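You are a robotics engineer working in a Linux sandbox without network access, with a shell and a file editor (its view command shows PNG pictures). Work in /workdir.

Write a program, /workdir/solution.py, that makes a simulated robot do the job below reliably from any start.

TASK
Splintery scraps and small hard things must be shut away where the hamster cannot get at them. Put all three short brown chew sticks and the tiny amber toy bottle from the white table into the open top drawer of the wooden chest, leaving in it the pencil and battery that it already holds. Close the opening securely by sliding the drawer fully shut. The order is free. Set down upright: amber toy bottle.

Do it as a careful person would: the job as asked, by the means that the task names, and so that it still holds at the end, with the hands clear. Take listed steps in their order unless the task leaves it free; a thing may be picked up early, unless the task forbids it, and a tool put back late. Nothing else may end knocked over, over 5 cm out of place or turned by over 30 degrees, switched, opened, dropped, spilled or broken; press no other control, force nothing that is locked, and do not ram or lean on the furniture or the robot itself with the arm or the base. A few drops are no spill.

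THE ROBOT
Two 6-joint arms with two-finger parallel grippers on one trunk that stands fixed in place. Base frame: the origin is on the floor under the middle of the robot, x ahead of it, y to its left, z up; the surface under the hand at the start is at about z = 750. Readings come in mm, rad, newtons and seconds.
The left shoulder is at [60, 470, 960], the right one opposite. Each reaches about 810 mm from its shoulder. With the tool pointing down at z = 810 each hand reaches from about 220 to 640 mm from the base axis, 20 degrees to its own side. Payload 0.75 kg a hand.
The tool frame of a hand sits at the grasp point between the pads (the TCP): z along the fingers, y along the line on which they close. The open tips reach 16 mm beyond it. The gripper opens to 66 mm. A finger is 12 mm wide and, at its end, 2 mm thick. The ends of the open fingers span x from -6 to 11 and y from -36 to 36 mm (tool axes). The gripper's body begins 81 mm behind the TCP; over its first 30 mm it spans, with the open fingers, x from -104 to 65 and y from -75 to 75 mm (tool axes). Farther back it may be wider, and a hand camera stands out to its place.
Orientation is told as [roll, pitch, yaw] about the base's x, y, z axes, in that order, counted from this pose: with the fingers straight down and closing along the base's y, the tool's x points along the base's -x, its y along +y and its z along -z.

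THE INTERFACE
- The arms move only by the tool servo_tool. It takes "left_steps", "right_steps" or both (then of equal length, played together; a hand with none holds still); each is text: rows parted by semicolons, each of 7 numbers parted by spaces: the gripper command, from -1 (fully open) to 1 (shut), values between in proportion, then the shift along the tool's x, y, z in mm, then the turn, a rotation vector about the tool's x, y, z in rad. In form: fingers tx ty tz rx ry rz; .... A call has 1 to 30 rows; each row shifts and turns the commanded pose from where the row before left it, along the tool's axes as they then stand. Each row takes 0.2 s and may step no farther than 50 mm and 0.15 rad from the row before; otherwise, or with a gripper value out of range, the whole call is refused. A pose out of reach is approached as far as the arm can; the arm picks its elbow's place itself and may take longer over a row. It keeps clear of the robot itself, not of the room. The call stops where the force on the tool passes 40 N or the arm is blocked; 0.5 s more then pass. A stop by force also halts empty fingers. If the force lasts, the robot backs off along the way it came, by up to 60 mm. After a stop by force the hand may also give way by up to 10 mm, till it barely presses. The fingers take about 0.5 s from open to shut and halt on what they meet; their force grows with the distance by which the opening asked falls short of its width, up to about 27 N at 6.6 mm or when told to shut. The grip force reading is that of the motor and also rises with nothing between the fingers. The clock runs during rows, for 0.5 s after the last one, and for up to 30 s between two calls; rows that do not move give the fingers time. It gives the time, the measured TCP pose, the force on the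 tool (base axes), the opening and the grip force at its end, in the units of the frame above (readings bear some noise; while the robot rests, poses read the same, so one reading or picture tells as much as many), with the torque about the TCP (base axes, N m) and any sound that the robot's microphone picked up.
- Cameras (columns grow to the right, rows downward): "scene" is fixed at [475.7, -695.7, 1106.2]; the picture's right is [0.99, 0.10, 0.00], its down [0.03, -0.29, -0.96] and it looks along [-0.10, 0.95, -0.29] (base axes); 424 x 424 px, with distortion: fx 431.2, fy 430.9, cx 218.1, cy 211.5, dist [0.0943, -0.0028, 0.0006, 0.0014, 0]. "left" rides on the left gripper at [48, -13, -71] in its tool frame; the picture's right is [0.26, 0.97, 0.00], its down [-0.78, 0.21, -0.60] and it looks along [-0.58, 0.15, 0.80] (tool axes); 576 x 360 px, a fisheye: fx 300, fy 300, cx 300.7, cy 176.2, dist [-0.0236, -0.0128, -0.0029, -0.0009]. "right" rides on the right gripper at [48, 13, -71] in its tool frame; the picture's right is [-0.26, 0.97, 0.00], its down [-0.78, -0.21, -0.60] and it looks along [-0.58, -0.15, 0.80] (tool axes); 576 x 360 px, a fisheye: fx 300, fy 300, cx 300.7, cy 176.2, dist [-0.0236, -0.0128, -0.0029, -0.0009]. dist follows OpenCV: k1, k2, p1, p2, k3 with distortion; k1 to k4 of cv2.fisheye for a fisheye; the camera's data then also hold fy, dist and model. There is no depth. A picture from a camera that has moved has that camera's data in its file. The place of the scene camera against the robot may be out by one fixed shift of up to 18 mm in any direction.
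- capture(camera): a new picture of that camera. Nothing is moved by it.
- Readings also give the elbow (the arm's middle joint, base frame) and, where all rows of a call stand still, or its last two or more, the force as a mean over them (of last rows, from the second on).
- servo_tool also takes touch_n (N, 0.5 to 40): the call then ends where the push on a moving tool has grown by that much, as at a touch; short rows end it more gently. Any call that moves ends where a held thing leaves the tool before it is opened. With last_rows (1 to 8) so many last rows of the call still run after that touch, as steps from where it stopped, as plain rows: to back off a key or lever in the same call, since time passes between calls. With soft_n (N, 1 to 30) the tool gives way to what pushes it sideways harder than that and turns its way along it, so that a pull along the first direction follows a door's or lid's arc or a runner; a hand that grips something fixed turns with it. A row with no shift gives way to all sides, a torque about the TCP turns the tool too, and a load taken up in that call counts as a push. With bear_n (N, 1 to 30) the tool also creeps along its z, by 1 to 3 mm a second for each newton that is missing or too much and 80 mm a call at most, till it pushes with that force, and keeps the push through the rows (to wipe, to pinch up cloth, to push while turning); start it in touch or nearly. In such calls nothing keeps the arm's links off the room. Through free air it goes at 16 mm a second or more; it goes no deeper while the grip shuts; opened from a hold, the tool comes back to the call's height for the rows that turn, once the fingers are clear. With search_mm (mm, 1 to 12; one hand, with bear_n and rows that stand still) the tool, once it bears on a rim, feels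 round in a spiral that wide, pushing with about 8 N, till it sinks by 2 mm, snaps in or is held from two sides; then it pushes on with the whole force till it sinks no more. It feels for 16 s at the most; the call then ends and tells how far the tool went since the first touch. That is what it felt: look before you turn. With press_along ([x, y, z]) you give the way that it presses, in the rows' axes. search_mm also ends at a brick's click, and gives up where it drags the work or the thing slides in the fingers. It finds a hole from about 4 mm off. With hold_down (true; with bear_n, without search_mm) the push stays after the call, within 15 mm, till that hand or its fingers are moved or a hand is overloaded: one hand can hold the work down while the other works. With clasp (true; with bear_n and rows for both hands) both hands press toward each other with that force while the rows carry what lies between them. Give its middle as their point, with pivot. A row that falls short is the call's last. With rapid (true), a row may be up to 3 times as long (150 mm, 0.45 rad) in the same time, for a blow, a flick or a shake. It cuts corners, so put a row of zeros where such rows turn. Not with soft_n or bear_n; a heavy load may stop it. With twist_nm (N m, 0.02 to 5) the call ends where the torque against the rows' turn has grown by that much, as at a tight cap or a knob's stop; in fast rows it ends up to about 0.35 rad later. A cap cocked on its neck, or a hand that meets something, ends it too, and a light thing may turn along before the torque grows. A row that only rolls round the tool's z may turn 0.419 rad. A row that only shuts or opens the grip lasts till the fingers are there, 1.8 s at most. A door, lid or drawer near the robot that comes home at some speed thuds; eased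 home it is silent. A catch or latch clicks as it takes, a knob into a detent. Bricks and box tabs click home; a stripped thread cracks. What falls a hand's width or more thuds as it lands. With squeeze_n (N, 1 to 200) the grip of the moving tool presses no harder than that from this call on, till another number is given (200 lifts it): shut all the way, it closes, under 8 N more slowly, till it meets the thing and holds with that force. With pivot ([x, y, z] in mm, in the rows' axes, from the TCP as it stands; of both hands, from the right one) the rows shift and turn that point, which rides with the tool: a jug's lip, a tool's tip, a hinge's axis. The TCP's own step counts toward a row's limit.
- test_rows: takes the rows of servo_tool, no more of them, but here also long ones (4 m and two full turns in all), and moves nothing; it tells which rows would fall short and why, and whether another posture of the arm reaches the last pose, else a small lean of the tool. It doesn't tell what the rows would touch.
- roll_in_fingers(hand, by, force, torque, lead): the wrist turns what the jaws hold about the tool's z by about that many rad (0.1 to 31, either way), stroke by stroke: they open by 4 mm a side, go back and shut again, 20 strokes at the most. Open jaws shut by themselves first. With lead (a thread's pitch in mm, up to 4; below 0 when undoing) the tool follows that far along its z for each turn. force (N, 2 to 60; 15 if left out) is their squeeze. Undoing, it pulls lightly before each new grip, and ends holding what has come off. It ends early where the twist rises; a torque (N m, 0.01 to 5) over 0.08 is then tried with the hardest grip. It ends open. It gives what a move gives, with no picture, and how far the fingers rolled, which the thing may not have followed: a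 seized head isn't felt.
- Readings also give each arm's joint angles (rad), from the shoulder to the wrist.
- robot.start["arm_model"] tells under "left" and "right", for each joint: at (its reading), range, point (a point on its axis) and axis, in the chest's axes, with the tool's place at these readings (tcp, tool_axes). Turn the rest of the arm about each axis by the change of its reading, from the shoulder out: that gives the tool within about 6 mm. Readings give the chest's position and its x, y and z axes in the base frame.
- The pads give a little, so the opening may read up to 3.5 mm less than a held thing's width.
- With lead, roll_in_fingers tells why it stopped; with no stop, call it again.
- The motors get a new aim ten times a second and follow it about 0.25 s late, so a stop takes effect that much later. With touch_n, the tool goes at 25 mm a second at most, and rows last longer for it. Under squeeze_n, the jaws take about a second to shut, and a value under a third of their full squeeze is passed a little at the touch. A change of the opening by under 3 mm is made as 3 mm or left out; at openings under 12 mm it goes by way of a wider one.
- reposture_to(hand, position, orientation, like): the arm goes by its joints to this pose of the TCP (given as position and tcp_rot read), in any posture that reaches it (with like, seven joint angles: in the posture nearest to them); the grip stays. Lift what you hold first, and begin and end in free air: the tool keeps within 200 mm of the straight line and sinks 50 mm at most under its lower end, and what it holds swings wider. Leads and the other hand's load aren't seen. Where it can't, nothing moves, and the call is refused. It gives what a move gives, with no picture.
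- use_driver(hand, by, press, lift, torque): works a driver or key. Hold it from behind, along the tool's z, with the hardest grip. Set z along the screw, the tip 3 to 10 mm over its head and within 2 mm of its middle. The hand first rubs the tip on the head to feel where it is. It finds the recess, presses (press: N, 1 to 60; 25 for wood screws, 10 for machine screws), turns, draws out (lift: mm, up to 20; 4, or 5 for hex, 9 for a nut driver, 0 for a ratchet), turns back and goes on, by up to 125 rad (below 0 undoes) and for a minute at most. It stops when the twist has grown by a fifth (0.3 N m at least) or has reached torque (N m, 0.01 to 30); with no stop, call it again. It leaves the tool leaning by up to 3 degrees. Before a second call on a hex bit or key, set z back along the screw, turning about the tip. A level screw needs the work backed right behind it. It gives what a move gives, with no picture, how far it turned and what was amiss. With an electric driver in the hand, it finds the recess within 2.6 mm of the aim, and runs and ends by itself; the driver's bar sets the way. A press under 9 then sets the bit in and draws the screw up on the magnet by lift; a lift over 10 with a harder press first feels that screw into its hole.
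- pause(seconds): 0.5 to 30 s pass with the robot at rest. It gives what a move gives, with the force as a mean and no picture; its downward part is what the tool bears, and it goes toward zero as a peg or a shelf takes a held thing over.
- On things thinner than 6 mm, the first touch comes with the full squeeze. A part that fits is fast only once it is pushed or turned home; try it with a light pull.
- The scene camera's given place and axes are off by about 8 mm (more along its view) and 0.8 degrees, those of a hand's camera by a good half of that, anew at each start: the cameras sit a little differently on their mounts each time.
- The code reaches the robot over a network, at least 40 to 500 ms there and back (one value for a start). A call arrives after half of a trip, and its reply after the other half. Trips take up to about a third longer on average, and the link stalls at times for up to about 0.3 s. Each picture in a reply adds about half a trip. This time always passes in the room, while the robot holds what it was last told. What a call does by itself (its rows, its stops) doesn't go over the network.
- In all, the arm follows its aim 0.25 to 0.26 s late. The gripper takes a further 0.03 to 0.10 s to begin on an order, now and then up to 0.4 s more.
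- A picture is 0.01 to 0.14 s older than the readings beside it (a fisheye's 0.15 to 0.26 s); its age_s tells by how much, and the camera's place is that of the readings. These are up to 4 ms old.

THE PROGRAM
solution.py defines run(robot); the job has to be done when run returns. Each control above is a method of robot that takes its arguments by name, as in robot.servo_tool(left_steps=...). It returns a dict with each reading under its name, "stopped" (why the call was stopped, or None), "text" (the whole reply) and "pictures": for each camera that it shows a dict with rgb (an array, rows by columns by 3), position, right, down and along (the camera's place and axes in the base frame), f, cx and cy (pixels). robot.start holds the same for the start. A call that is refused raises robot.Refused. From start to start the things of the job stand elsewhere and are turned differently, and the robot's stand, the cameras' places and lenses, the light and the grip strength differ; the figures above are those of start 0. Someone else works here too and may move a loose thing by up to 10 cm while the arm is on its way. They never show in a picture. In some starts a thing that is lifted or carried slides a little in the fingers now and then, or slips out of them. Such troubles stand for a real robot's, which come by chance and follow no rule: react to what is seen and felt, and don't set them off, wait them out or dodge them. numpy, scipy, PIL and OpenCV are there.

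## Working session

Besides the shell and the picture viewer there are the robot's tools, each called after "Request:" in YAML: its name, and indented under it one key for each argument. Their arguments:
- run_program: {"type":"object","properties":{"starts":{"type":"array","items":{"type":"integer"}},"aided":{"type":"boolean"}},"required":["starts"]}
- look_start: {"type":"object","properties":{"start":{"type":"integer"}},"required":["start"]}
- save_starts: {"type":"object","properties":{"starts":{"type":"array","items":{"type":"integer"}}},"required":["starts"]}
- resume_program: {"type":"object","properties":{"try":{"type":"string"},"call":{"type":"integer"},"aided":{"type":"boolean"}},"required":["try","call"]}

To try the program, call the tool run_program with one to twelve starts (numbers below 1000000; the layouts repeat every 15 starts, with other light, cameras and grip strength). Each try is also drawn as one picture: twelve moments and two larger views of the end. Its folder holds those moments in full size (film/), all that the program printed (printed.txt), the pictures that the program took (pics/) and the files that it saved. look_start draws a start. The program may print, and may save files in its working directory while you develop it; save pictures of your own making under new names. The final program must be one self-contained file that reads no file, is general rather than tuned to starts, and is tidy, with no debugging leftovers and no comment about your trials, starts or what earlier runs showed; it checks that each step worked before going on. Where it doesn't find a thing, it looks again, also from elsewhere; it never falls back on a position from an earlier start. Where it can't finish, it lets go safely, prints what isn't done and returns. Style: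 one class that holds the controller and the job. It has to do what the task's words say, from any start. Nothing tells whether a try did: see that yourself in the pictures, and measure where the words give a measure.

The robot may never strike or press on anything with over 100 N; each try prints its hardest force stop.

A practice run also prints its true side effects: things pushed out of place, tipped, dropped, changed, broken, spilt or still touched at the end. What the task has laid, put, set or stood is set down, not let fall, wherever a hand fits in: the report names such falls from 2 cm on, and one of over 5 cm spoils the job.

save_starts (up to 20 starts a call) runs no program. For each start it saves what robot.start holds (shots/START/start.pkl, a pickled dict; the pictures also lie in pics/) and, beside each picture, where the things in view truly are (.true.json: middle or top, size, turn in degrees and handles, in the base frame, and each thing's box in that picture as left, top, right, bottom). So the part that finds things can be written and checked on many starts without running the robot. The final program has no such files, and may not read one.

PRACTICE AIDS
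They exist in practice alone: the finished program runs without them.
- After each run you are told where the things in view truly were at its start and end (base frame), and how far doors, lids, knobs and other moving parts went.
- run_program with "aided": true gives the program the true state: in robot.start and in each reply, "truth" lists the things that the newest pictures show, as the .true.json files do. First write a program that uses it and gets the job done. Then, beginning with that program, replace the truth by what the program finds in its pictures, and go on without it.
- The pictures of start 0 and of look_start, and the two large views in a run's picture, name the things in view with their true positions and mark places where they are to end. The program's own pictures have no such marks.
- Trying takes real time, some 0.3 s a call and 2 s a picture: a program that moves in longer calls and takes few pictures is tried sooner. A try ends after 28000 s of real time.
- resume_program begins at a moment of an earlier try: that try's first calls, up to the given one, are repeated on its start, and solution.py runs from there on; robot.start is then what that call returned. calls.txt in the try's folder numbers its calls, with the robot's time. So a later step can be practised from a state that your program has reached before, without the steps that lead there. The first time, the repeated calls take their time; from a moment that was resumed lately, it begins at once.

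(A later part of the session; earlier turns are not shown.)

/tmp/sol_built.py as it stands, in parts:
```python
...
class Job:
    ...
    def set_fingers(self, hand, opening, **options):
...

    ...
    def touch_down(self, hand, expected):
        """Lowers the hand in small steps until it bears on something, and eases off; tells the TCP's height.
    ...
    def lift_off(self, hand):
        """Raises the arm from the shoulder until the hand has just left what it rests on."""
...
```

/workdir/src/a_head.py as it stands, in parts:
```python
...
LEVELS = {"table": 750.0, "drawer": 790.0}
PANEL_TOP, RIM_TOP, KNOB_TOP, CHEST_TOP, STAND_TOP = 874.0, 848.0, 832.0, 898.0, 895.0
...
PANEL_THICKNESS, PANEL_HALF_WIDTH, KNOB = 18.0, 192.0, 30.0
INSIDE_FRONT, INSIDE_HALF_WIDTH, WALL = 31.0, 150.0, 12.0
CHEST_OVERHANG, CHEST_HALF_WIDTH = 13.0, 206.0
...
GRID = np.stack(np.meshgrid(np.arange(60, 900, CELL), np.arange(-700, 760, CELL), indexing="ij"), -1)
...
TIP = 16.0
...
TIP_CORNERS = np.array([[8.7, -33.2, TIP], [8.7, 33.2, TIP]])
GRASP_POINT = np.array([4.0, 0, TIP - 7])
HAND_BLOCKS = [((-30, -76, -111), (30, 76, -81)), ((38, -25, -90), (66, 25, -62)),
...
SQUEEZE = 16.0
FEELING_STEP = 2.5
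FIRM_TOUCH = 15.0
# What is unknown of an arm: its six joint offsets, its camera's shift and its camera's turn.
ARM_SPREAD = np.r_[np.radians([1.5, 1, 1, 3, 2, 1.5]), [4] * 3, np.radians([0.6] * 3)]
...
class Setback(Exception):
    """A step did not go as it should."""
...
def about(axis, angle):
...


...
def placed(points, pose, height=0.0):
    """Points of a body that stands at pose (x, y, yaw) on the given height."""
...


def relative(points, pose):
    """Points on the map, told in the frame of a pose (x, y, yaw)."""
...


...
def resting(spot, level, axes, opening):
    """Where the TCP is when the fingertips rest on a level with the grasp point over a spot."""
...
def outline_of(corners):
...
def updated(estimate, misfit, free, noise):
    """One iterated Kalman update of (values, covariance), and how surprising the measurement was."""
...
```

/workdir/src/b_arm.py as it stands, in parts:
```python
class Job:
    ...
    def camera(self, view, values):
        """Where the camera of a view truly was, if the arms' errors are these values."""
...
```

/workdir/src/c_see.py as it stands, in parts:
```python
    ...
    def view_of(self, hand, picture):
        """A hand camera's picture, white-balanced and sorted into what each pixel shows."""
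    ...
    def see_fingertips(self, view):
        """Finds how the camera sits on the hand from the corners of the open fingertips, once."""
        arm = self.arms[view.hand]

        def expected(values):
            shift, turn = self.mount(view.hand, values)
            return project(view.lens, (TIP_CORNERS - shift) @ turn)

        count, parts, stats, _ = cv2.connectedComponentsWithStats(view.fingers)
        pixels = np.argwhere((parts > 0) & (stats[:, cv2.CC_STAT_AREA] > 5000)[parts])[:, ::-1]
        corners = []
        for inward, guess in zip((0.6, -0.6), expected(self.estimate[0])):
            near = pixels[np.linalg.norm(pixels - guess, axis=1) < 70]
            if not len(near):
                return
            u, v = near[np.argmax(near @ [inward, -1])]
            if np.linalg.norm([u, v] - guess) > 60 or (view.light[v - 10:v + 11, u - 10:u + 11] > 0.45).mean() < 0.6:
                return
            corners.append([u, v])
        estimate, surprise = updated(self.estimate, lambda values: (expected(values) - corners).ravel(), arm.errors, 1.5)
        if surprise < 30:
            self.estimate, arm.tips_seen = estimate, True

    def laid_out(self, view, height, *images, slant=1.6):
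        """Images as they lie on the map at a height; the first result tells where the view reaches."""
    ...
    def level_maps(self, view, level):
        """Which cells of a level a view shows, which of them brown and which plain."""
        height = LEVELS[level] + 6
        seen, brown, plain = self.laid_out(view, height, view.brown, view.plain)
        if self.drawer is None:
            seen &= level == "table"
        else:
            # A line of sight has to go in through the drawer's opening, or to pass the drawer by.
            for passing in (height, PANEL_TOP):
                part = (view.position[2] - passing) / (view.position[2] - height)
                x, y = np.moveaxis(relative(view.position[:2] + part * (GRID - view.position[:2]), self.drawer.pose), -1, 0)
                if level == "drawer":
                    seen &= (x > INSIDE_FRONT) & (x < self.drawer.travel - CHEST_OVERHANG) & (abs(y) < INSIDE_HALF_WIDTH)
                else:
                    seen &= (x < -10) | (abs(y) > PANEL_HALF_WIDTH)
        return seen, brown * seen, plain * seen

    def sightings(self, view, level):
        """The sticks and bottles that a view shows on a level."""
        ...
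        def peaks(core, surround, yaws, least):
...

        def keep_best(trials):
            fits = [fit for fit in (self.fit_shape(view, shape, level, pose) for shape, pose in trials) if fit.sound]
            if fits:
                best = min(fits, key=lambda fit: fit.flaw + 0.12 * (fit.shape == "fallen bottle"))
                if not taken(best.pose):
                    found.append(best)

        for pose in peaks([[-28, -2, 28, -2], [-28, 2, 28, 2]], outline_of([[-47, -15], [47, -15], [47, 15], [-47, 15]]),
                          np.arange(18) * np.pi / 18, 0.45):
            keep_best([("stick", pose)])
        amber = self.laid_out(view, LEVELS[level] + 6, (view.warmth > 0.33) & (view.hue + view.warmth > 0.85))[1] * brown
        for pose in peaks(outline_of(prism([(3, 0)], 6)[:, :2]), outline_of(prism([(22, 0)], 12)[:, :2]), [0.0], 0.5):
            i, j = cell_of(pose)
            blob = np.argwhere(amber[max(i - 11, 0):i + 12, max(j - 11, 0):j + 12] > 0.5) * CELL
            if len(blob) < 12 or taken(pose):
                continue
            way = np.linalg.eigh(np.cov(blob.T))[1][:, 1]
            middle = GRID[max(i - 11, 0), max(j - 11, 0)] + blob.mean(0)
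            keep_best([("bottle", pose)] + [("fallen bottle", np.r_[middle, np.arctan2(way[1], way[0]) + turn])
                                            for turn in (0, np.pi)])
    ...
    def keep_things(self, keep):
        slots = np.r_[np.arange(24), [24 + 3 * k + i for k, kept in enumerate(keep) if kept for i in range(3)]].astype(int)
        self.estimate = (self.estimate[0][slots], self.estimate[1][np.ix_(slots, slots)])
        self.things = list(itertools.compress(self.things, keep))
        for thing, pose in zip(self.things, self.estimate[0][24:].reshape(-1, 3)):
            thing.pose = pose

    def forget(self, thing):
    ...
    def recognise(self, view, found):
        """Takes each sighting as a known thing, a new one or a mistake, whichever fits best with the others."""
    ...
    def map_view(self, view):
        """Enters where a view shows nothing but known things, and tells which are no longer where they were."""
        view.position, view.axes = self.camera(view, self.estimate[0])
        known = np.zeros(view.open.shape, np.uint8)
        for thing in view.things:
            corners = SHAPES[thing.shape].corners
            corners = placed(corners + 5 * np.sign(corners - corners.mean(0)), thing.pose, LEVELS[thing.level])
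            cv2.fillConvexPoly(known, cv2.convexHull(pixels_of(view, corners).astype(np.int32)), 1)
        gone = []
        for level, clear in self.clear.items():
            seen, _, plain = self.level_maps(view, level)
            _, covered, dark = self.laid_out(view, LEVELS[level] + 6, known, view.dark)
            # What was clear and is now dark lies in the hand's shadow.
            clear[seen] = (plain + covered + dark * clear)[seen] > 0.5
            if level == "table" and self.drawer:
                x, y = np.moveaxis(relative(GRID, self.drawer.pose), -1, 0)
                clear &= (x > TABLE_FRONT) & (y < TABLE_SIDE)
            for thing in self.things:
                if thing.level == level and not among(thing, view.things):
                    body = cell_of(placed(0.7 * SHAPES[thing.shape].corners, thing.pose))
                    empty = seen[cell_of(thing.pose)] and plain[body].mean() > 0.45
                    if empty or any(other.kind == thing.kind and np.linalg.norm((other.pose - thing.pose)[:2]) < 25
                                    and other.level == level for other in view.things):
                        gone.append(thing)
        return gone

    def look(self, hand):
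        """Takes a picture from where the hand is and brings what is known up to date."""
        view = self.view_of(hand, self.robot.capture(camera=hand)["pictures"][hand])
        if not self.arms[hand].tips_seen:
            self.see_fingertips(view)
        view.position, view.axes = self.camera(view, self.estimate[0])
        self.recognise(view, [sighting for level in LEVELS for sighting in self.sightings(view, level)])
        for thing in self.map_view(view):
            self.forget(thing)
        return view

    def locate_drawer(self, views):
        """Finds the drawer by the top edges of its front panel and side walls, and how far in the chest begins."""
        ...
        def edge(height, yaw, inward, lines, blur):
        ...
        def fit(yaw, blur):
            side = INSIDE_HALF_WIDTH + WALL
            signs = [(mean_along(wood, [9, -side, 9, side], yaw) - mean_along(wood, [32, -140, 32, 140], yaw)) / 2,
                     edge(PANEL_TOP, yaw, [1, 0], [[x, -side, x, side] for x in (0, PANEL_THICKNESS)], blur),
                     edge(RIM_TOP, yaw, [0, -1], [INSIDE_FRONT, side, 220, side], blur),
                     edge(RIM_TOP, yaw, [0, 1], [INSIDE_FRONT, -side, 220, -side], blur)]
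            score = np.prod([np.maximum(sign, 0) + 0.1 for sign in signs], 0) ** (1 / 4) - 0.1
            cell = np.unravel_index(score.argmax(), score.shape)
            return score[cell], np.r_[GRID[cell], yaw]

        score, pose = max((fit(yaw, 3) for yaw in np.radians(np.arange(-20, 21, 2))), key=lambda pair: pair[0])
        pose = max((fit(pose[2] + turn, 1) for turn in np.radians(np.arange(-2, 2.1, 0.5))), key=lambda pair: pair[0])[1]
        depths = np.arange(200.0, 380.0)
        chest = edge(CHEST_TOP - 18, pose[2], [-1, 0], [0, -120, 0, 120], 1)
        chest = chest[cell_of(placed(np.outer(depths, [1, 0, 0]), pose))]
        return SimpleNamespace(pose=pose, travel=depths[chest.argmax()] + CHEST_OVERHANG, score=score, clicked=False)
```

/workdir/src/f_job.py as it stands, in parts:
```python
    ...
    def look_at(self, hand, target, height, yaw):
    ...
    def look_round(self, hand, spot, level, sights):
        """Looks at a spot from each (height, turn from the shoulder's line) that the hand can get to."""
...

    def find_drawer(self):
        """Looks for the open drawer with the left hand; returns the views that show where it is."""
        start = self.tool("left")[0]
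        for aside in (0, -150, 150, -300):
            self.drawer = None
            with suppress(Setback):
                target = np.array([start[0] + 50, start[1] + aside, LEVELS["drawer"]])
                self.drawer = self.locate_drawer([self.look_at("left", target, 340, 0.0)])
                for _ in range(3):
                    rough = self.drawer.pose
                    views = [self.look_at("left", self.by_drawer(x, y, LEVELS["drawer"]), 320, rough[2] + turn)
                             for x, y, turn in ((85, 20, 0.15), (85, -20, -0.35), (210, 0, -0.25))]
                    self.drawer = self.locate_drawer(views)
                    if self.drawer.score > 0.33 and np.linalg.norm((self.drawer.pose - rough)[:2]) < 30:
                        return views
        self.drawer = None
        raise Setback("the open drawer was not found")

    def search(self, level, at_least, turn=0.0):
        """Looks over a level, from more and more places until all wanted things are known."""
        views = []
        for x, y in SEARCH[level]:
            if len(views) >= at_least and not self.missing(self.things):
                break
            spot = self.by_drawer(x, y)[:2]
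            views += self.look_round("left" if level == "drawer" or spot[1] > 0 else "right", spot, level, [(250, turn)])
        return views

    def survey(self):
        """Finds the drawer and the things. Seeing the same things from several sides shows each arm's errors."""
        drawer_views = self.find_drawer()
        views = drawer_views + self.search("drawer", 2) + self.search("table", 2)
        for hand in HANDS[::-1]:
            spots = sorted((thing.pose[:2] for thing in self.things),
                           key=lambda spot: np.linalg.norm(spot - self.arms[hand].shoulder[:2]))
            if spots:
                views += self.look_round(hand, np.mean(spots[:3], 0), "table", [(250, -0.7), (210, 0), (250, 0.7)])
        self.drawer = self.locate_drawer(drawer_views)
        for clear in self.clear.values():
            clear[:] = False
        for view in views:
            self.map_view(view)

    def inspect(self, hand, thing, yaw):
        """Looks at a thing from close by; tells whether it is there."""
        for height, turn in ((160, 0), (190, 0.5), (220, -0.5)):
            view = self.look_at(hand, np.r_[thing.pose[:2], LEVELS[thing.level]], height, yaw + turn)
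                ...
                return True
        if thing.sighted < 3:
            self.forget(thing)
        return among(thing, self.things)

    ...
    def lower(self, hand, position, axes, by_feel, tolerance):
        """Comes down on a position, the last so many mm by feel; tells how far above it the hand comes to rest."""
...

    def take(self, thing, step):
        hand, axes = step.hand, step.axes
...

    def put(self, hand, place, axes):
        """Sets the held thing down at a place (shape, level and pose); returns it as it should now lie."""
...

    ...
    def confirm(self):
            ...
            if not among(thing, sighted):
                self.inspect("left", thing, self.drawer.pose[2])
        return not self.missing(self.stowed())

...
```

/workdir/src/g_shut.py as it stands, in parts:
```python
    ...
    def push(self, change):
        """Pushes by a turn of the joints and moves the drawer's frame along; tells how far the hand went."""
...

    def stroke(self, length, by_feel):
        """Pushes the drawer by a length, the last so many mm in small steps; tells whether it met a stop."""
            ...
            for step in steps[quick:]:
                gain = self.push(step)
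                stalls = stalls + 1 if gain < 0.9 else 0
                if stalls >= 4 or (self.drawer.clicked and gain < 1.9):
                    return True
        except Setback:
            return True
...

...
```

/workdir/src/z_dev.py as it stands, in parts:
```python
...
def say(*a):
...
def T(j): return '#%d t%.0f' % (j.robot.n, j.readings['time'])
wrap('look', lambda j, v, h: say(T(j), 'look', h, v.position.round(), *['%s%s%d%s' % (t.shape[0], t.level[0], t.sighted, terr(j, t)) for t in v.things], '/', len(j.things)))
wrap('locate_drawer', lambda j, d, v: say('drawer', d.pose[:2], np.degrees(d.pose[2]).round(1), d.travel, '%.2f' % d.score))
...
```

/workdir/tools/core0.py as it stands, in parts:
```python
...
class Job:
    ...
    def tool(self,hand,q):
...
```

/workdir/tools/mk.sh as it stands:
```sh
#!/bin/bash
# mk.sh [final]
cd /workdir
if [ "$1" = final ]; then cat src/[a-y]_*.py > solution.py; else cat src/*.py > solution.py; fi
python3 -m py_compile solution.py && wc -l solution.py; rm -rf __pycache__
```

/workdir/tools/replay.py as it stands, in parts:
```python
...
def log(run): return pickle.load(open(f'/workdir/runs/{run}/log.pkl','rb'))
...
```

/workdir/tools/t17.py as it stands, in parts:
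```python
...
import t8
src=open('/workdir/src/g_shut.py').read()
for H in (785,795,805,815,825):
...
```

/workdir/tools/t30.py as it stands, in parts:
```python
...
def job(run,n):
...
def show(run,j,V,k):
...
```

```bash
cd /workdir; for s in 019_start77 019_start84 019_start76 019_start75 018_start12 016_start70; do echo == $s; grep -E 'push|!!|stroke|SETB' runs/$s/say.txt | tail -9 | cut -c1-150; done; grep -n -B14 -A14 'held thing' runs/019_start79/say.txt | cut -c1-170 | head -60
```

```text
== 019_start77
   . #271 t433 push 14.3 F [-9.2, 2.2, 9.1] []
   . #272 t434 push 2.2 F [-9.8, 2.0, 8.5] []
   . #273 t436 push 3.0 F [-5.3, 2.2, 8.0] []
   . #274 t436 push 1.7 F [-12.2, 3.4, 9.2] []
   . #275 t437 push 2.5 F [-8.8, 2.1, 8.0] []
   . #276 t438 push 3.2 F [-4.8, 0.2, 6.4] []
   !! 277 None [('heard', 'click')]
   . #277 t439 push 1.8 F [-9.9, 2.2, 8.1] []
#277 t439 stroke [50.1 34. ] True left 6.2 [] F [-9.9, 2.2, 8.1]
== 019_start84
#264 t348 stroke [38.2  0. ] False left 32.6 [] F [-18.5, 4.0, 8.6]
   . #268 t355 push 18.0 F [-20.9, 4.8, 6.1] []
   . #269 t356 push 12.0 F [-28.2, 5.6, 8.8] []
   . #270 t357 push 2.1 F [-29.8, 7.8, 7.3] []
   . #271 t358 push 3.3 F [-23.1, 5.0, 7.0] []
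   !! 272 None [('heard', 'click')]
   . #272 t359 push 3.1 F [-12.0, 1.8, 7.2] []
   . #273 t360 push 1.3 F [-12.3, -0.9, 9.0] []
#273 t360 stroke [46.6 34. ] True left 11.2 [] F [-12.3, -0.9, 9.0]
== 019_start76
   . #455 t627 push 2.3 F [-12.1, 2.3, 8.9] []
   . #456 t628 push 1.4 F [-19.4, 4.8, 9.7] []
   . #457 t629 push 4.0 F [-9.4, 0.9, 7.6] []
   . #458 t630 push 1.8 F [-18.2, 5.6, 10.7] []
   !! 459 None [('heard', 'click')]
   . #459 t631 push 2.0 F [-27.2, 6.3, 14.1] []
   !! 460 stopped in row 1 (left hand): the force on the tool passed its limit at 48 N (the readings are from after the stop); the commanded pose is n
SETBACK stopped in row 1 (left hand): the force on the tool passed its limit at 48 N (the readings are from after the stop); the commanded pose is now
#460 t632 stroke [48. 34.] True left 4.5 [] F [-7.6, 3.4, -0.4]
== 019_start75
   . #401 t557 push 2.9 F [-13.8, 3.1, 8.7] []
   . #402 t558 push 2.2 F [-5.6, -0.5, 6.9] []
   . #403 t559 push 1.8 F [-23.9, 4.8, 8.5] []
   . #404 t560 push 2.2 F [-21.0, 5.7, 8.7] []
   . #405 t560 push 2.3 F [-23.4, 6.1, 10.0] []
   !! 406 None [('heard', 'click')]
   . #406 t561 push 2.8 F [-11.2, -0.1, 9.3] []
   . #407 t562 push 0.2 F [-23.3, 1.2, 14.1] []
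#407 t562 stroke [49.5 34. ] True left 2.0 [] F [-23.3, 1.2, 14.1]
== 018_start12
   . #574 t755 push 2.7 F [-16.4, 2.7, 11.0] [9.2]
   . #575 t755 push 2.7 F [-14.9, 1.7, 8.8] [6.6]
   . #576 t756 push 2.6 F [-15.0, 2.1, 9.9] [3.8]
   . #577 t757 push 2.6 F [-22.7, 5.1, 11.3] [1.5]
   !! 578 None [('heard', 'click')]
   . #578 t758 push 1.4 F [-27.9, 6.5, 15.1] [-0.0]
   !! 579 stopped in row 1 (left hand): the force on the tool passed its limit at 48 N (the readings are from after the stop); the commanded pose is n
SETBACK stopped in row 1 (left hand): the force on the tool passed its limit at 48 N (the readings are from after the stop); the commanded pose is now
#579 t759 stroke [45.7 34. ] True left 5.0 [-0.0] F [-4.8, 0.7, 1.3]
== 016_start70
   . #345 t477 push 1.3 F [-14.2, 4.4, 8.7] []
   . #346 t478 push 2.8 F [-12.8, 2.9, 9.0] []
   . #347 t479 push 3.7 F [-9.1, 1.9, 7.5] []
   . #348 t480 push 1.2 F [-17.1, 3.9, 7.7] []
   . #349 t480 push 3.2 F [-11.2, 2.9, 8.7] []
   !! 350 None [('heard', 'click')]
   . #350 t481 push 3.3 F [-5.0, 1.0, 7.7] []
   . #351 t482 push 1.4 F [-8.9, 0.6, 9.2] []
#351 t482 stroke [47.6 40. ] True left 1.7 [] F [-8.9, 0.6, 9.2]
80-   . #102 t166 l [282. -64. 847.] err [-1.4  1.3  5. ] [-0.3  0.2 -0.3] F [-10.2, 24.5, -0.2]
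81-   . #103 t167 l [282. -64. 827.] err [ 1.6 -2.  -0.8] [-0.1 -0.2  0. ] F [-1.6, 5.8, 4.1]
82-   . #104 t169 l [282. -64. 791.] err [ 0.7 -1.3  2.1] [-0.4 -0.4 -0.1] F [3.5, -5.4, 6.0]
83-   . #105 t170 l [282. -64. 784.] err [-1.7  2.8 -4.5] [ 0.6  0.2 -0.1] F [-10.6, 24.1, 3.0]
84-   . #106 t171 l [282. -64. 777.] err [-0.  -2.6  3.9] [-0.5 -0.1  0.1] F [-9.9, 24.1, 3.8]
85-   . #107 t172 l [282. -67. 777.] err [-0.1 -0.5  0.3] [-0.1  0.  -0.1] F [-11.2, 23.9, 4.7]
86-   . #108 t172 l [282. -67. 774.] err [-0.  -0.2  0.1] [-0.  0. -0.] F [-10.1, 22.6, 6.0]
87-   . #109 t173 l [282. -67. 772.] err [-0.  -0.1 -0.6] [-0.  0. -0.] F [-9.8, 22.9, 4.7]
88-   . #110 t174 l [282. -68. 769.] err [-0.  -0.1  0.2] [ 0.1  0.1 -0. ] F [-10.1, 23.6, 4.2]
89-   . #111 t175 l [282. -68. 767.] err [ 0.3 -0.3  1.1] [-0.1 -0.1 -0. ] F [-10.1, 21.6, 6.0]
90-   . #112 t176 l [282. -68. 765.] err [ 0.4 -0.5  2.5] [-0.1 -0.   0. ] F [-11.2, 26.3, 7.6]
91-   . #113 t177 l [283. -68. 765.] err [ 0.2 -0.3  2.8] [ 0. -0.  0.] F [-9.1, 20.6, 9.7]
92-   . #114 t178 l [283. -69. 772.] err [ 0.1 -0.2 -4. ] [-0.1  0.  -0. ] F [-9.9, 23.3, 5.2]
93-#114 t178 touch left 1.4 err [ 0.8 -4.8  1.3] F [-9.9, 23.3, 5.2]
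94:   !! 123 stopped in row 1 (left hand): the held thing left the tool; the commanded pose is now the measured one []
95:SETBACK stopped in row 1 (left hand): the held thing left the tool; the commanded pose is now the measured one
96-   . #125 t191 l [284. -71. 830.] err [ -1.2   2.6 -10.3] [1.3 0.4 0.2] F [-0.2, 1.7, -8.6]
97-plan bottle table [282.2 -60.9] left>drawer pitch 5 skew -19 roll 0 cost 1.1 [480. 280.] -180.0
98-   . #126 t194 l [283. -68. 840.] err [0.4 0.2 0.8] [-0.5 -0.3  0. ] F [1.9, -3.3, -6.7]
99-   . #127 t195 l [282. -29. 844.] err [-0.8 -3.3  0.6] [-0.5  0.2 -0.2] F [12.5, -25.1, -3.0]
100-#129 t197 look left [285.  21. 907.] st9[345.5 -27.1] st11[451.2 -92.7] bt1[282.8  -5.3] / 4
101-plan bottle table [282.8  -5.3] left>drawer pitch 0 skew -10 roll 0 cost 0.9 [480. 200.] 150.0
102-   . #130 t200 l [281. -31. 876.] err [ 0.5  2.  -0.4] [ 0.4 -0.1  0.5] F [-0.6, 1.1, -9.0]
103-   . #131 t204 l [272. -12. 876.] err [ 0.7 -0.8  7.6] [-0.8 -0.4 -0.3] F [-9.2, 21.4, -2.9]
104-   . #132 t205 l [272. -12. 836.] err [-0.3 -2.8  2.9] [-0.8  0.1 -0.1] F [1.9, -3.1, 5.4]
105-#134 t206 look left [229. -19. 909.] st10[345.1 -26.3] st12[451.1 -92. ] bt2[282.8  -4.3] / 4
106-plan bottle table [282.8  -4.3] left>drawer pitch 0 skew -10 roll 0 cost 0.9 [480. 200.] 150.0
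107-   . #136 t212 l [270. -15. 856.] err [-1.7  3.2 -8.7] [1.4 0.7 0.4] F [-0.3, 2.2, -8.6]
108-   . #137 t213 l [287.  -5. 856.] err [ 1.7 -1.4  1.3] [-0.6 -0.3  0.1] F [11.9, -24.2, -3.0]
109-   . #138 t214 l [287.  -5. 826.] err [ 4.4 -1.2  9.2] [-0.6 -0.8  0.3] F [-0.6, 1.0, 4.3]
```

```bash
cd /workdir; sed -n 66,80p runs/019_start79/say.txt | cut -c1-170; python3 - <<'E'
import sys; sys.path.insert(0,'tools')
from replay import *
L=log('019_start79')
for n in range(110,127):
    k,r,e=L[n]
    if k=='capture': continue
    print(n,k,round(r['time'],1),r['left_position'],r['left_opening'],r['left_grip_force'],r['left_ft_force'],{a:(b if a!='left_steps' else b[:50]) for a,b in e.items()},r.get('heard'))
print(L[123][1]['text'])
E
```

```text
#85 t136 touch right 4.1 err [1.5 0.3 4.1] F [-3.9, -5.1, 7.7]
   . #88 t140 r [278. -58. 831.] err [ 2.5 -3.2 -6.4] [-0.9 -0.2 -0.5] F [-2.2, -2.7, -9.4]
   . #89 t141 r [281. -61. 854.] err [-0.2 -0.1  0.4] [-0.2  0.2  0.2] F [-1.8, -2.1, -8.9]
   . #90 t142 r [271. -82. 854.] err [-1.1  1.9  3.6] [ 1.1 -0.1  0.1] F [-8.6, -14.7, -0.6]
   . #91 t143 r [271. -82. 841.] err [0.1 1.5 1.6] [ 0.2 -0.3  0.2] F [2.3, 3.4, 6.8]
#93 t145 look right [ 257. -136.  917.] st12[ 362.1 -124.6] st10[451.2 -93. ] bt2[282.  -61.5] / 4
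plan bottle table [282.  -61.5] left>drawer pitch 5 skew 0 roll 0 cost 1.0 [480. 280.] 0.0
   . #94 t148 r [270. -82. 880.] err [-0.3 -0.8 -2.1] [-0.6  0.3  0.1] F [-2.1, -2.1, -9.4]
   . #95 t152 r [ 300. -470. 1030.] err [-1.1  2.8  1.2] [ 1.5 -0.9  0.6] F [12.6, 0.4, 4.0]
   . #96 t157 l [283. -32. 893.] err [-0.7 -3.3 -7.4] [ 1.  -1.2  0.1] F [-8.8, 20.7, -0.7]
   . #97 t158 l [283. -32. 843.] err [ 0.   0.5 -0.5] [-0.1  0.2 -0.2] F [2.3, -5.5, 5.6]
#99 t160 look left [277.  18. 906.] st8[345.6 -27.1] bt3[282.2 -60.9] / 4
plan bottle table [282.2 -60.9] left>drawer pitch 5 skew 0 roll 0 cost 0.9 [480. 280.] 0.0
   . #101 t165 l [284. -31. 847.] err [-0.8  1.3 -3.7] [0.7 0.3 0.7] F [-3.4, 5.8, -6.4]
   . #102 t166 l [282. -64. 847.] err [-1.4  1.3  5. ] [-0.3  0.2 -0.3] F [-10.2, 24.5, -0.2]
110 servo_tool 174.4 [279.8, -74.1, 771.0] 36.0 0.1 [-10.1, 23.6, 4.2] {'left_steps': '-0.09091 0.27434 0.19640 2.37846 -0.00036 -0.00026'} None
111 servo_tool 175.3 [280.1, -74.4, 769.6] 36.0 0.0 [-10.1, 21.6, 6.0] {'left_steps': '-0.09091 0.30385 0.18617 2.39941 -0.00033 -0.00018'} None
112 servo_tool 176.2 [280.5, -74.9, 769.6] 36.0 0.1 [-11.2, 26.3, 7.6] {'left_steps': '-0.09091 0.32698 0.17816 2.41490 -0.00031 -0.00012'} None
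113 servo_tool 177.2 [280.7, -75.2, 769.9] 35.8 0.0 [-9.1, 20.6, 9.7] {'left_steps': '-0.09091 0.33684 0.17376 2.41180 -0.00031 -0.00012'} None
114 servo_tool 178.1 [280.8, -75.4, 769.9] 35.8 0.0 [-9.9, 23.3, 5.2] {'left_steps': '-0.09091 -0.48260 -0.29374 -3.79263 0.00058 0.0004'} None
115 servo_tool 179.3 [281.4, -76.5, 769.8] 36.0 0.2 [-7.5, 18.4, 1.5] {'left_steps': '-0.09091 -1.58344 0.27676 -3.35491 -0.00222 -0.005'} None
116 servo_tool 180.2 [281.9, -76.3, 769.9] 36.0 0.1 [-4.5, 11.4, -0.4] {'left_steps': '-0.09091 -0.92592 0.16246 -1.95589 -0.00130 -0.003'} None
117 servo_tool 181.1 [282.5, -77.2, 770.1] 36.0 0.0 [0.8, -0.3, -0.2] {'left_steps': '-0.09091 -0.92592 0.16246 -1.95589 -0.00130 -0.003'} None
118 servo_tool 182.0 [282.4, -77.1, 770.2] 36.0 0.0 [-4.8, 11.6, -2.1] {'left_steps': '-0.09091 -0.92592 0.16246 -1.95589 -0.00130 -0.003'} None
119 servo_tool 182.9 [282.1, -76.7, 770.4] 36.0 0.0 [-4.9, 10.3, -2.7] {'left_steps': '-0.09091 -0.92592 0.16246 -1.95589 -0.00130 -0.003'} None
120 servo_tool 183.8 [282.0, -77.8, 770.7] 36.0 0.0 [6.9, -15.4, -3.1] {'left_steps': '-0.09091 -0.92592 0.16246 -1.95589 -0.00130 -0.003'} None
121 servo_tool 184.8 [282.0, -77.7, 770.9] 36.0 0.1 [-0.1, -1.8, -3.9] {'left_steps': '-0.09091 -0.92592 0.16246 -1.95589 -0.00130 -0.003'} None
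122 servo_tool 185.7 [281.4, -77.1, 771.2] 36.0 0.0 [1.7, -3.9, -4.3] {'left_steps': '-0.09091 -0.92592 0.16246 -1.95589 -0.00130 -0.003'} None
123 servo_tool 188.3 [281.5, -77.0, 771.7] 0.0 25.8 [-7.6, 17.5, 0.4] {'left_steps': '1.00000 0.00000 0.00000 0.00000 0.00000 0.00000 0.', 'squeeze_n': 16.0} None
124 servo_tool 189.4 [281.9, -77.0, 771.7] 36.0 0.1 [1.8, -2.2, 1.3] {'left_steps': '-0.09091 0.00000 0.00000 0.00000 0.00000 0.00000 0'} None
125 servo_tool 191.1 [280.0, -74.5, 821.4] 36.0 0.0 [-0.2, 1.7, -8.6] {'left_steps': '-0.09091 -3.14579 -0.12572 -13.71833 -0.00081 -0.0'} None
126 servo_tool 193.7 [280.3, -74.3, 842.2] 36.0 0.1 [1.9, -3.3, -6.7] {'left_steps': '-0.09091 -2.62732 -1.18249 -19.83038 0.00137 -0.00'} None
time: 188.3
left_position: [281.5, -77.0, 771.7]
left_tcp_rot: [-0.037, -0.148, -1.543]
left_ft_force: [-7.6, 17.5, 0.4]
left_mean force: [4.07, -8.98, -3.76]
left_wrist_torque: [-0.26, -0.25, -0.01]
left_opening: 0.0
left_grip_force: 25.8
left_joint angles: [1.155, 0.995, 0.0, 0.93, 0.101, 1.094, -0.433]
left_elbow: [175.0, 210.2, 1072.8]
right_position: [294.2, -462.7, 1028.7]
right_tcp_rot: [0.084, 0.007, -0.106]
right_ft_force: [-1.8, 0.4, -2.2]
right_mean force: [3.6, -0.26, -0.38]
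right_wrist_torque: [0.01, -0.28, -0.06]
right_opening: 66.0
right_grip_force: 0.1
right_joint angles: [-0.04, -0.408, 0.0, 2.082, 0.084, 1.47, 0.056]
right_elbow: [-3.9, -466.8, 1258.9]
left joints allow a turn about the tool's z of: [2.618, -3.491]
chest position: [0.1, 0.1, 959.9]
chest axes: [[1.0, 0.0, 0.0], [0.0, 1.0, 0.0], [0.0, 0.0, 1.0]]
stopped in row 1 (left hand): the held thing left the tool; the commanded pose is now the measured one
```

```bash
cd /workdir; cat > tools/t31.py <<'E'
from replay import *
import re
from scipy.spatial.transform import Rotation
for d in sorted(sum([glob.glob(f'/workdir/runs/{p}_*') for p in sys.argv[1:]],[])):
    run=d.split('/')[-1]; L=log(run); kind=None; out=[]
    for line in open(d+'/say.txt'):
        if line.startswith('plan'): kind=line.split()[1]
        m=re.match(r'#(\d+) t\d+ touch (\w+) \S+ err \[(.*?)\]',line)
        if not m: continue
        n,h,err=int(m[1]),m[2],np.array(m[3].split(),float)
        if L[n][1][h+'_opening']<20: continue
        for q in range(n+1,min(n+30,len(L))):
            k,r,e=L[q]
            if k=='servo_tool' and 'squeeze_n' in e:
                p=L[q-1][1]; off=err+np.subtract(p[h+'_position'],L[n][1][h+'_position'])
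                R=Rotation.from_euler('xyz',p[h+'_tcp_rot']).as_matrix()@np.diag([-1,1,-1]); x=R[:2,0]/np.linalg.norm(R[:2,0])
                out.append('%s%s(%.1f %.1f)%.0f'%(kind[0].upper() if kind[0]!='s' else 's',h[0],off[:2]@x,off[:2]@[-x[1],x[0]],r[h+'_opening'])); break
    print(run,*[o for o in out if o[0]!='s'],'|',*[o for o in out if o[0]=='s'])
E
python3 tools/t31.py 015 016 019
```

```text
015_start16 Br(5.4 -6.5)12 Bl(2.5 1.5)11 | sr(0.0 -1.1)10 sl(0.3 -2.1)10 sl(-1.5 -0.9)10 sr(-1.3 1.2)10 sl(-1.0 0.3)10
015_start19 Br(6.3 -3.5)11 Bl(7.2 5.9)10 | sl(-1.1 0.7)10 sl(0.4 0.5)10 sr(-1.8 1.2)10 sl(-1.4 -0.6)10
015_start20 Br(6.3 -1.5)11 | sr(3.2 -4.7)10 sr(-0.0 0.4)10 sr(-4.7 -2.4)10
015_start21 Br(9.0 1.6)10 Bl(7.6 3.5)11 | sr(0.5 -0.2)10 sl(-0.8 0.3)10 sr(-2.8 -2.3)10 sl(-1.1 -1.3)10 sr(0.9 3.4)10 sl(2.4 -1.4)10
015_start22 Bl(8.5 -0.6)10 | sr(1.2 1.3)10 sl(1.9 -1.9)10 sr(-0.1 -2.3)10 sl(3.1 -1.0)10 sr(-1.7 -4.1)10 sl(0.2 -2.2)10
015_start23 Br(8.2 0.5)10 | sr(-0.6 1.1)10 sr(1.0 0.5)10 sr(-1.0 1.8)10
016_start60 Br(-1.1 2.6)12 Bl(1.2 -0.9)11 | sr(1.3 -0.0)10 sl(0.5 -1.2)10 sl(-2.5 -0.9)10 sr(-0.4 1.7)10 sl(-0.7 2.2)10 sl(-3.3 3.0)10
016_start61 Br(0.9 2.0)12 Bl(1.2 -1.0)12 | sr(-2.2 -0.2)10 sl(0.7 -2.1)10 sl(-1.9 -0.8)10 sr(-1.1 1.4)10 sl(1.2 -0.7)10
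016_start68 Br(-0.9 1.1)11 | sr(1.4 0.4)10 sr(-0.1 -1.5)10 sr(0.5 -4.3)10
016_start70 Bl(0.4 2.6)11 | sr(-0.1 -1.3)10 sl(-0.4 -2.7)10 sl(-5.0 -2.4)10 sr(-1.0 2.0)10 sl(1.1 -0.7)10
016_start73 Br(-2.5 0.7)11 Bl(-4.9 0.3)11 | sr(-2.3 2.9)10 sl(-1.2 2.1)10 sr(-0.1 0.0)10 sl(-2.7 -0.3)10 sr(0.5 1.3)10 sl(0.7 -1.6)10
016_start74 Br(-0.8 -0.8)11 Bl(-0.6 2.4)11 | sr(-0.1 -0.8)10 sl(-0.2 0.9)10 sr(0.7 -0.8)10 sl(-2.4 0.3)10 sl(1.1 0.3)10
019_start75 Br(-1.1 1.4)12 Bl(1.1 2.0)11 | sr(0.0 1.7)10 sl(0.3 0.5)10 sl(-2.0 -0.6)10 sr(0.8 -0.6)10 sl(0.4 -1.8)10
019_start76 Br(1.2 2.0)11 Bl(1.2 1.6)11 | sr(-1.3 1.3)10 sl(-0.1 -1.3)10 sr(-0.9 -0.5)10 sl(0.6 -0.1)10 sr(0.6 0.2)10 sl(0.3 1.0)10
019_start77 | sr(1.0 0.3)10 sl(1.3 -0.5)10
019_start78 Br(1.3 -0.3)11 Bl(2.7 0.9)11 | sl(2.6 -1.2)10 sr(-2.8 0.3)10 sl(1.2 -0.5)10 sr(-0.2 0.1)10 sl(0.0 2.0)10
019_start79 Br(-0.3 1.9)11 Bl(-6.5 -1.2)0 Bl(1.5 2.4)12 | sl(-2.1 -0.7)10 sl(-3.3 3.4)10 sr(-0.4 0.5)10 sl(1.6 2.0)10
019_start80 Br(-1.4 -0.3)11 | sr(0.1 0.0)10 sr(2.4 1.9)10 sr(-0.6 -3.4)10
019_start81 Br(0.5 3.6)11 Bl(-1.1 0.9)11 | sr(1.7 1.7)10 sl(-0.1 0.4)10 sr(1.0 0.4)10 sl(1.1 1.3)10 sr(0.2 -0.0)10 sl(1.0 -2.1)10
019_start82 Bl(-2.3 -0.4)11 | sr(-0.3 0.2)10 sl(1.8 -2.7)10 sr(-0.2 1.0)10 sl(-2.0 -0.2)10 sr(0.4 -2.1)10 sl(0.4 1.2)10
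019_start84 Bl(1.0 1.4)11 | sl(-0.7 -0.1)10 sl(-1.4 -3.3)10 sl(-1.6 -0.8)10
```

```bash
cd /workdir; cp -r src /tmp/src_ctx5; python3 - <<'E'
import re
def sub(f,a,b):
    s=open(f).read(); assert s.count(a)==1,(f,a,s.count(a)); open(f,'w').write(s.replace(a,b))
f='src/c_see.py'
sub(f,'''        estimate, surprise = updated(self.estimate, lambda values: (expected(values) - corners).ravel(), arm.errors, 1.5)
''','''        estimate, surprise = updated(self.estimate, lambda trial: (expected(trial) - corners).ravel(), arm.errors, 1.5)
''')
s=open(f).read()
a=s.index("        if self.drawer is None:\n            seen &= level"); b=s.index("        return seen, brown * seen")
s=s[:a]+'''        # A line of sight has to go in through the drawer's opening, or to pass the drawer by.
        for passing in (height, PANEL_TOP):
            part = (view.position[2] - passing) / (view.position[2] - height)
            x, y = relative(view.position[:2] + part * (GRID - view.position[:2]), self.drawer.pose).transpose(2, 0, 1)
            if level == "drawer":
                seen &= (x > INSIDE_FRONT) & (x < self.drawer.travel - CHEST_OVERHANG) & (abs(y) < INSIDE_HALF_WIDTH)
            else:
                seen &= (x < -10) | (abs(y) > PANEL_HALF_WIDTH)
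'''+s[b:]
open(f,'w').write(s)
sub(f,'''        for pose in peaks([[-28, -2, 28, -2], [-28, 2, 28, 2]], outline_of([[-47, -15], [47, -15], [47, 15], [-47, 15]]),
                          np.arange(18) * np.pi / 18, 0.45):
            keep_best([("stick", pose)])
        amber = self.laid_out(view, LEVELS[level] + 6, (view.warmth > 0.33) & (view.hue + view.warmth > 0.85))[1] * brown
''','''        surround = outline_of([[-47, -15], [47, -15], [47, 15], [-47, 15]])
        for pose in peaks([[-28, -2, 28, -2], [-28, 2, 28, 2]], surround, np.arange(18) * np.pi / 18, 0.45):
            keep_best([("stick", pose)])
        glowing = (view.warmth > 0.33) & (view.hue + view.warmth > 0.85)
        amber = self.laid_out(view, LEVELS[level] + 6, glowing)[1] * brown
''')
sub(f,'''        slots = np.r_[np.arange(24), [24 + 3 * k + i for k, kept in enumerate(keep) if kept for i in range(3)]].astype(int)
''','''        slots = np.flatnonzero(np.r_[np.ones(24), np.repeat(keep, 3)])
''')
sub(f,'''            if level == "table" and self.drawer:
''','''            if level == "table":
''')
sub(f,'''    def look(self, hand):
        """Takes a picture from where the hand is and brings what is known up to date."""
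        view = self.view_of(hand, self.robot.capture(camera=hand)["pictures"][hand])
        if not self.arms[hand].tips_seen:
            self.see_fingertips(view)
        view.position, view.axes = self.camera(view, self.estimate[0])
        self.recognise(view, [sighting for level in LEVELS for sighting in self.sightings(view, level)])
        for thing in self.map_view(view):
            self.forget(thing)
        return view
''','''    def study(self, view):
        """Brings what is known of the things up to date with a view."""
        view.position, view.axes = self.camera(view, self.estimate[0])
        self.recognise(view, [sighting for level in LEVELS for sighting in self.sightings(view, level)])
        for thing in self.map_view(view):
            self.forget(thing)

    def look(self, hand):
        """Takes a picture from where the hand is. Things can be placed only once the drawer is known."""
        view = self.view_of(hand, self.robot.capture(camera=hand)["pictures"][hand])
        if not self.arms[hand].tips_seen:
            self.see_fingertips(view)
        if self.drawer:
            self.study(view)
        return view
''')
sub(f,'''            score = np.prod([np.maximum(sign, 0) + 0.1 for sign in signs], 0) ** (1 / 4) - 0.1
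''','''            score = np.prod([np.maximum(sign, 0.01) for sign in signs], 0) ** (1 / 4)
''')
sub(f,'''        score, pose = max((fit(yaw, 3) for yaw in np.radians(np.arange(-20, 21, 2))), key=lambda pair: pair[0])
        pose = max((fit(pose[2] + turn, 1) for turn in np.radians(np.arange(-2, 2.1, 0.5))), key=lambda pair: pair[0])[1]
''','''        def best_fit(yaws, blur):
            return max((fit(yaw, blur) for yaw in yaws), key=lambda pair: pair[0])

        score, pose = best_fit(np.radians(np.arange(-20, 21, 2)), 3)
        pose = best_fit(pose[2] + np.radians(np.arange(-2, 2.1, 0.5)), 1)[1]
''')
f='src/f_job.py'
s=open(f).read()
a=s.index("    def find_drawer(self):"); b=s.index("    def search(self")
s=s[:a]+'''    def look_over(self, pose, sights):
        """The left hand's views from high above places (x, y, turn) in the frame of a pose."""
        views = []
        for x, y, turn in sights:
            with suppress(Setback):
                views.append(self.look_at("left", placed([x, y, 0], pose, LEVELS["drawer"]), 320, pose[2] + turn))
        if len(views) < 2:
            raise Setback("the left hand cannot look over that place")
        return views

    def find_drawer(self):
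        """Looks for the open drawer; returns the views that show where it is."""
        start = np.r_[self.tool("left")[0][:2], 0]
        for aside in (0, -200, 200):
            with suppress(Setback):
                drawer = self.locate_drawer(self.look_over(start, [(70, aside + y, 0) for y in (140, 40, -60)]))
                for _ in range(2):
                    rough = drawer.pose
                    views = self.look_over(rough, [(85, 20, 0.15), (85, -20, -0.35), (210, 0, -0.25)])
                    drawer = self.locate_drawer(views)
                    if drawer.score > 0.3 and np.linalg.norm((drawer.pose - rough)[:2]) < 30:
                        self.drawer = drawer
                        return views
        raise Setback("the open drawer was not found")

'''+s[b:]
open(f,'w').write(s)
sub(f,'''            views += self.look_round("left" if level == "drawer" or spot[1] > 0 else "right", spot, level, [(250, turn)])
''','''            hand = "left" if level == "drawer" or spot[1] > 0 else "right"
            views += self.look_round(hand, spot, level, [(250, turn)])
''')
sub(f,'''        drawer_views = self.find_drawer()
''','''        drawer_views = self.find_drawer()
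        for view in drawer_views:
            self.study(view)
''')
sub(f,'''    def inspect(self, hand, thing, yaw):
        """Looks at a thing from close by; tells whether it is there."""
''','''    def inspect(self, hand, thing, yaw, trusted=True):
        """Looks at a thing from close by; tells whether it is there. A trusted one may be known from earlier views."""
''')
sub(f,'''        if thing.sighted < 3:
            self.forget(thing)''','''        if thing.sighted < 3 or not trusted:
            self.forget(thing)''')
sub(f,'''self.inspect("left", thing, self.drawer.pose[2])''','''self.inspect("left", thing, self.drawer.pose[2], trusted=False)''')
s=open(f).read()
a=s.index("    def take(self, thing, step):"); b=s.index("    def put(self")
s=s[:a]+'''    def straddle(self, thing, step, position):
        """Sets the open fingers down at a position, on either side of a thing."""
        hand = step.hand
        if self.lower(hand, position, step.axes, 10, 1.5 if thing.shape == "bottle" else 2.5) > 9 + 2 * thing.setbacks:
            raise Setback(f"the fingers came down on something beside the {thing.shape}")
        if abs(step.axes[2, 1]) > 0.12:
            # The lower finger of a rolled hand leaves the surface as it closes.
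            self.set_fingers(hand, 20)
            self.touch_down(hand, position[2])
        elif thing.shape == "bottle" or thing.setbacks:
            # A finger that slides along the table may catch on its edge.
            self.lift_off(hand)

    def take(self, thing, step):
        hand = step.hand
        aim = position = resting(thing.pose[:2], thing.level, step.axes, step.opening)
        self.set_fingers(hand, step.opening)
        for _ in range(3):
            self.straddle(thing, step, aim)
            # The narrow fingertips would squirt the bottle out if they met it off its middle.
            off = (self.tool(hand)[0] - position) * [1, 1, 0]
            if thing.shape != "bottle" or -3.5 < off @ step.axes[:, 0] < 5:
                break
            aim = aim - 0.7 * off
        if not 7 < self.set_fingers(hand, 0, squeeze_n=SQUEEZE) < 16:
            raise Setback(f"the fingers missed the {thing.shape}")
        self.forget(thing)

'''+s[b:]
open(f,'w').write(s)
f='src/g_shut.py'
sub(f,'''                gain = self.push(step)
                stalls = stalls + 1 if gain < 0.9 else 0
                if stalls >= 4 or (self.drawer.clicked and gain < 1.9):
                    return True
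''','''                stalls = stalls + 1 if self.push(step) < 0.9 else 0
                if self.drawer.clicked:
                    self.press_home(step / 2)
                if self.drawer.clicked or stalls >= 4:
                    return True
''')
sub(f,'''    def stroke(self, length, by_feel):''','''    def press_home(self, step):
        for _ in range(6):
            if -about(2, self.drawer.pose[2])[:, 0] @ self.readings["left_ft_force"] > FIRM_PUSH:
                break
            self.push(step)

    def stroke(self, length, by_feel):''')
f='src/a_head.py'
sub(f,"FIRM_TOUCH = 15.0\n","FIRM_TOUCH, FIRM_PUSH = 15.0, 22.0\n")
sub(f,"GRASP_POINT = np.array([4.0, 0, TIP - 7])","GRASP_POINT = np.array([3.0, 0, TIP - 7])")
f='src/z_dev.py'
sub(f,"for t in v.things]","for t in getattr(v, 'things', [])]")
E
awk 'length>120{print FILENAME": "FNR": "length}' src/[a-y]_*.py; tools/mk.sh; sed -i 's/np.maximum(sign, 0.01)/np.maximum(sign, 0.01)/' src/c_see.py; cat > /tmp/t.py <<'E'
import sys; sys.path.insert(0,'/workdir/tools')
from t30 import *
run='019_start77'; j,V=job(run,24)
for k in ([0],[10],[20],[0,10],[0,20],[0,10,20],[1,2,3],[4,5,6],[7,8,9],[11,12,13],[21,22,23]): show(run,j,V,k)
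for run in ('016_start60','016_start74','019_start78'):
    j,V=job(run,4)
    for k in ([0],[1,2,3]): show(run,j,V,k)
E
python3 /tmp/t.py
```

```text
1278 solution.py
019_start77 [0] [-173. -398.] -2.0 337.0 0.25 [71. 28. 56.  4.]
019_start77 [10] [-167. -424.] 2.0 327.0 0.35 [37. 19. 64. 32.]
019_start77 [20] [ 7. -8.] 1.5 259.0 0.38 [51. 60. 74.  9.]
019_start77 [0, 10] [-169. -402.] 0.0 327.0 0.24 [31. 14. 32. 24.]
019_start77 [0, 20] [ 3. -6.] 1.0 265.0 0.42 [42. 43. 37. 47.]
019_start77 [0, 10, 20] [ 3. -6.] 1.0 265.0 0.32 [41. 28. 24. 38.]
019_start77 [1, 2, 3] [-177. -444.] 15.0 329.0 0.18 [24. 16. 24. 10.]
019_start77 [4, 5, 6] [-185. -438.] 1.0 313.0 0.19 [64. 21. 45.  2.]
019_start77 [7, 8, 9] [-189. -440.] 2.5 312.0 0.19 [71. 21. 46.  2.]
019_start77 [11, 12, 13] [-181. -454.] 11.0 336.0 0.16 [26. 19. 14. 10.]
019_start77 [21, 22, 23] [ 5. -4.] 1.0 351.0 0.46 [49. 43. 52. 39.]
016_start60 [0] [-5.  0.] -9.0 324.0 0.41 [63. 37. 26. 49.]
016_start60 [1, 2, 3] [-5. -8.] -1.5 355.0 0.45 [58. 46. 38. 39.]
016_start74 [0] [-23.  14.] 4.0 347.0 0.61 [95. 60. 27. 88.]
016_start74 [1, 2, 3] [-3.  8.] 3.0 331.0 0.37 [58. 32. 44. 23.]
019_start78 [0] [19. 32.] -5.0 356.0 0.36 [45. 41. 17. 51.]
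019_start78 [1, 2, 3] [ 7. 16.] -3.0 341.0 0.41 [45. 45. 46. 31.]
```

```bash
cd /workdir; sed -i 's/drawer.score > 0.3 and/drawer.score > 0.27 and/' src/f_job.py; tools/mk.sh
```

```text
1278 solution.py
```

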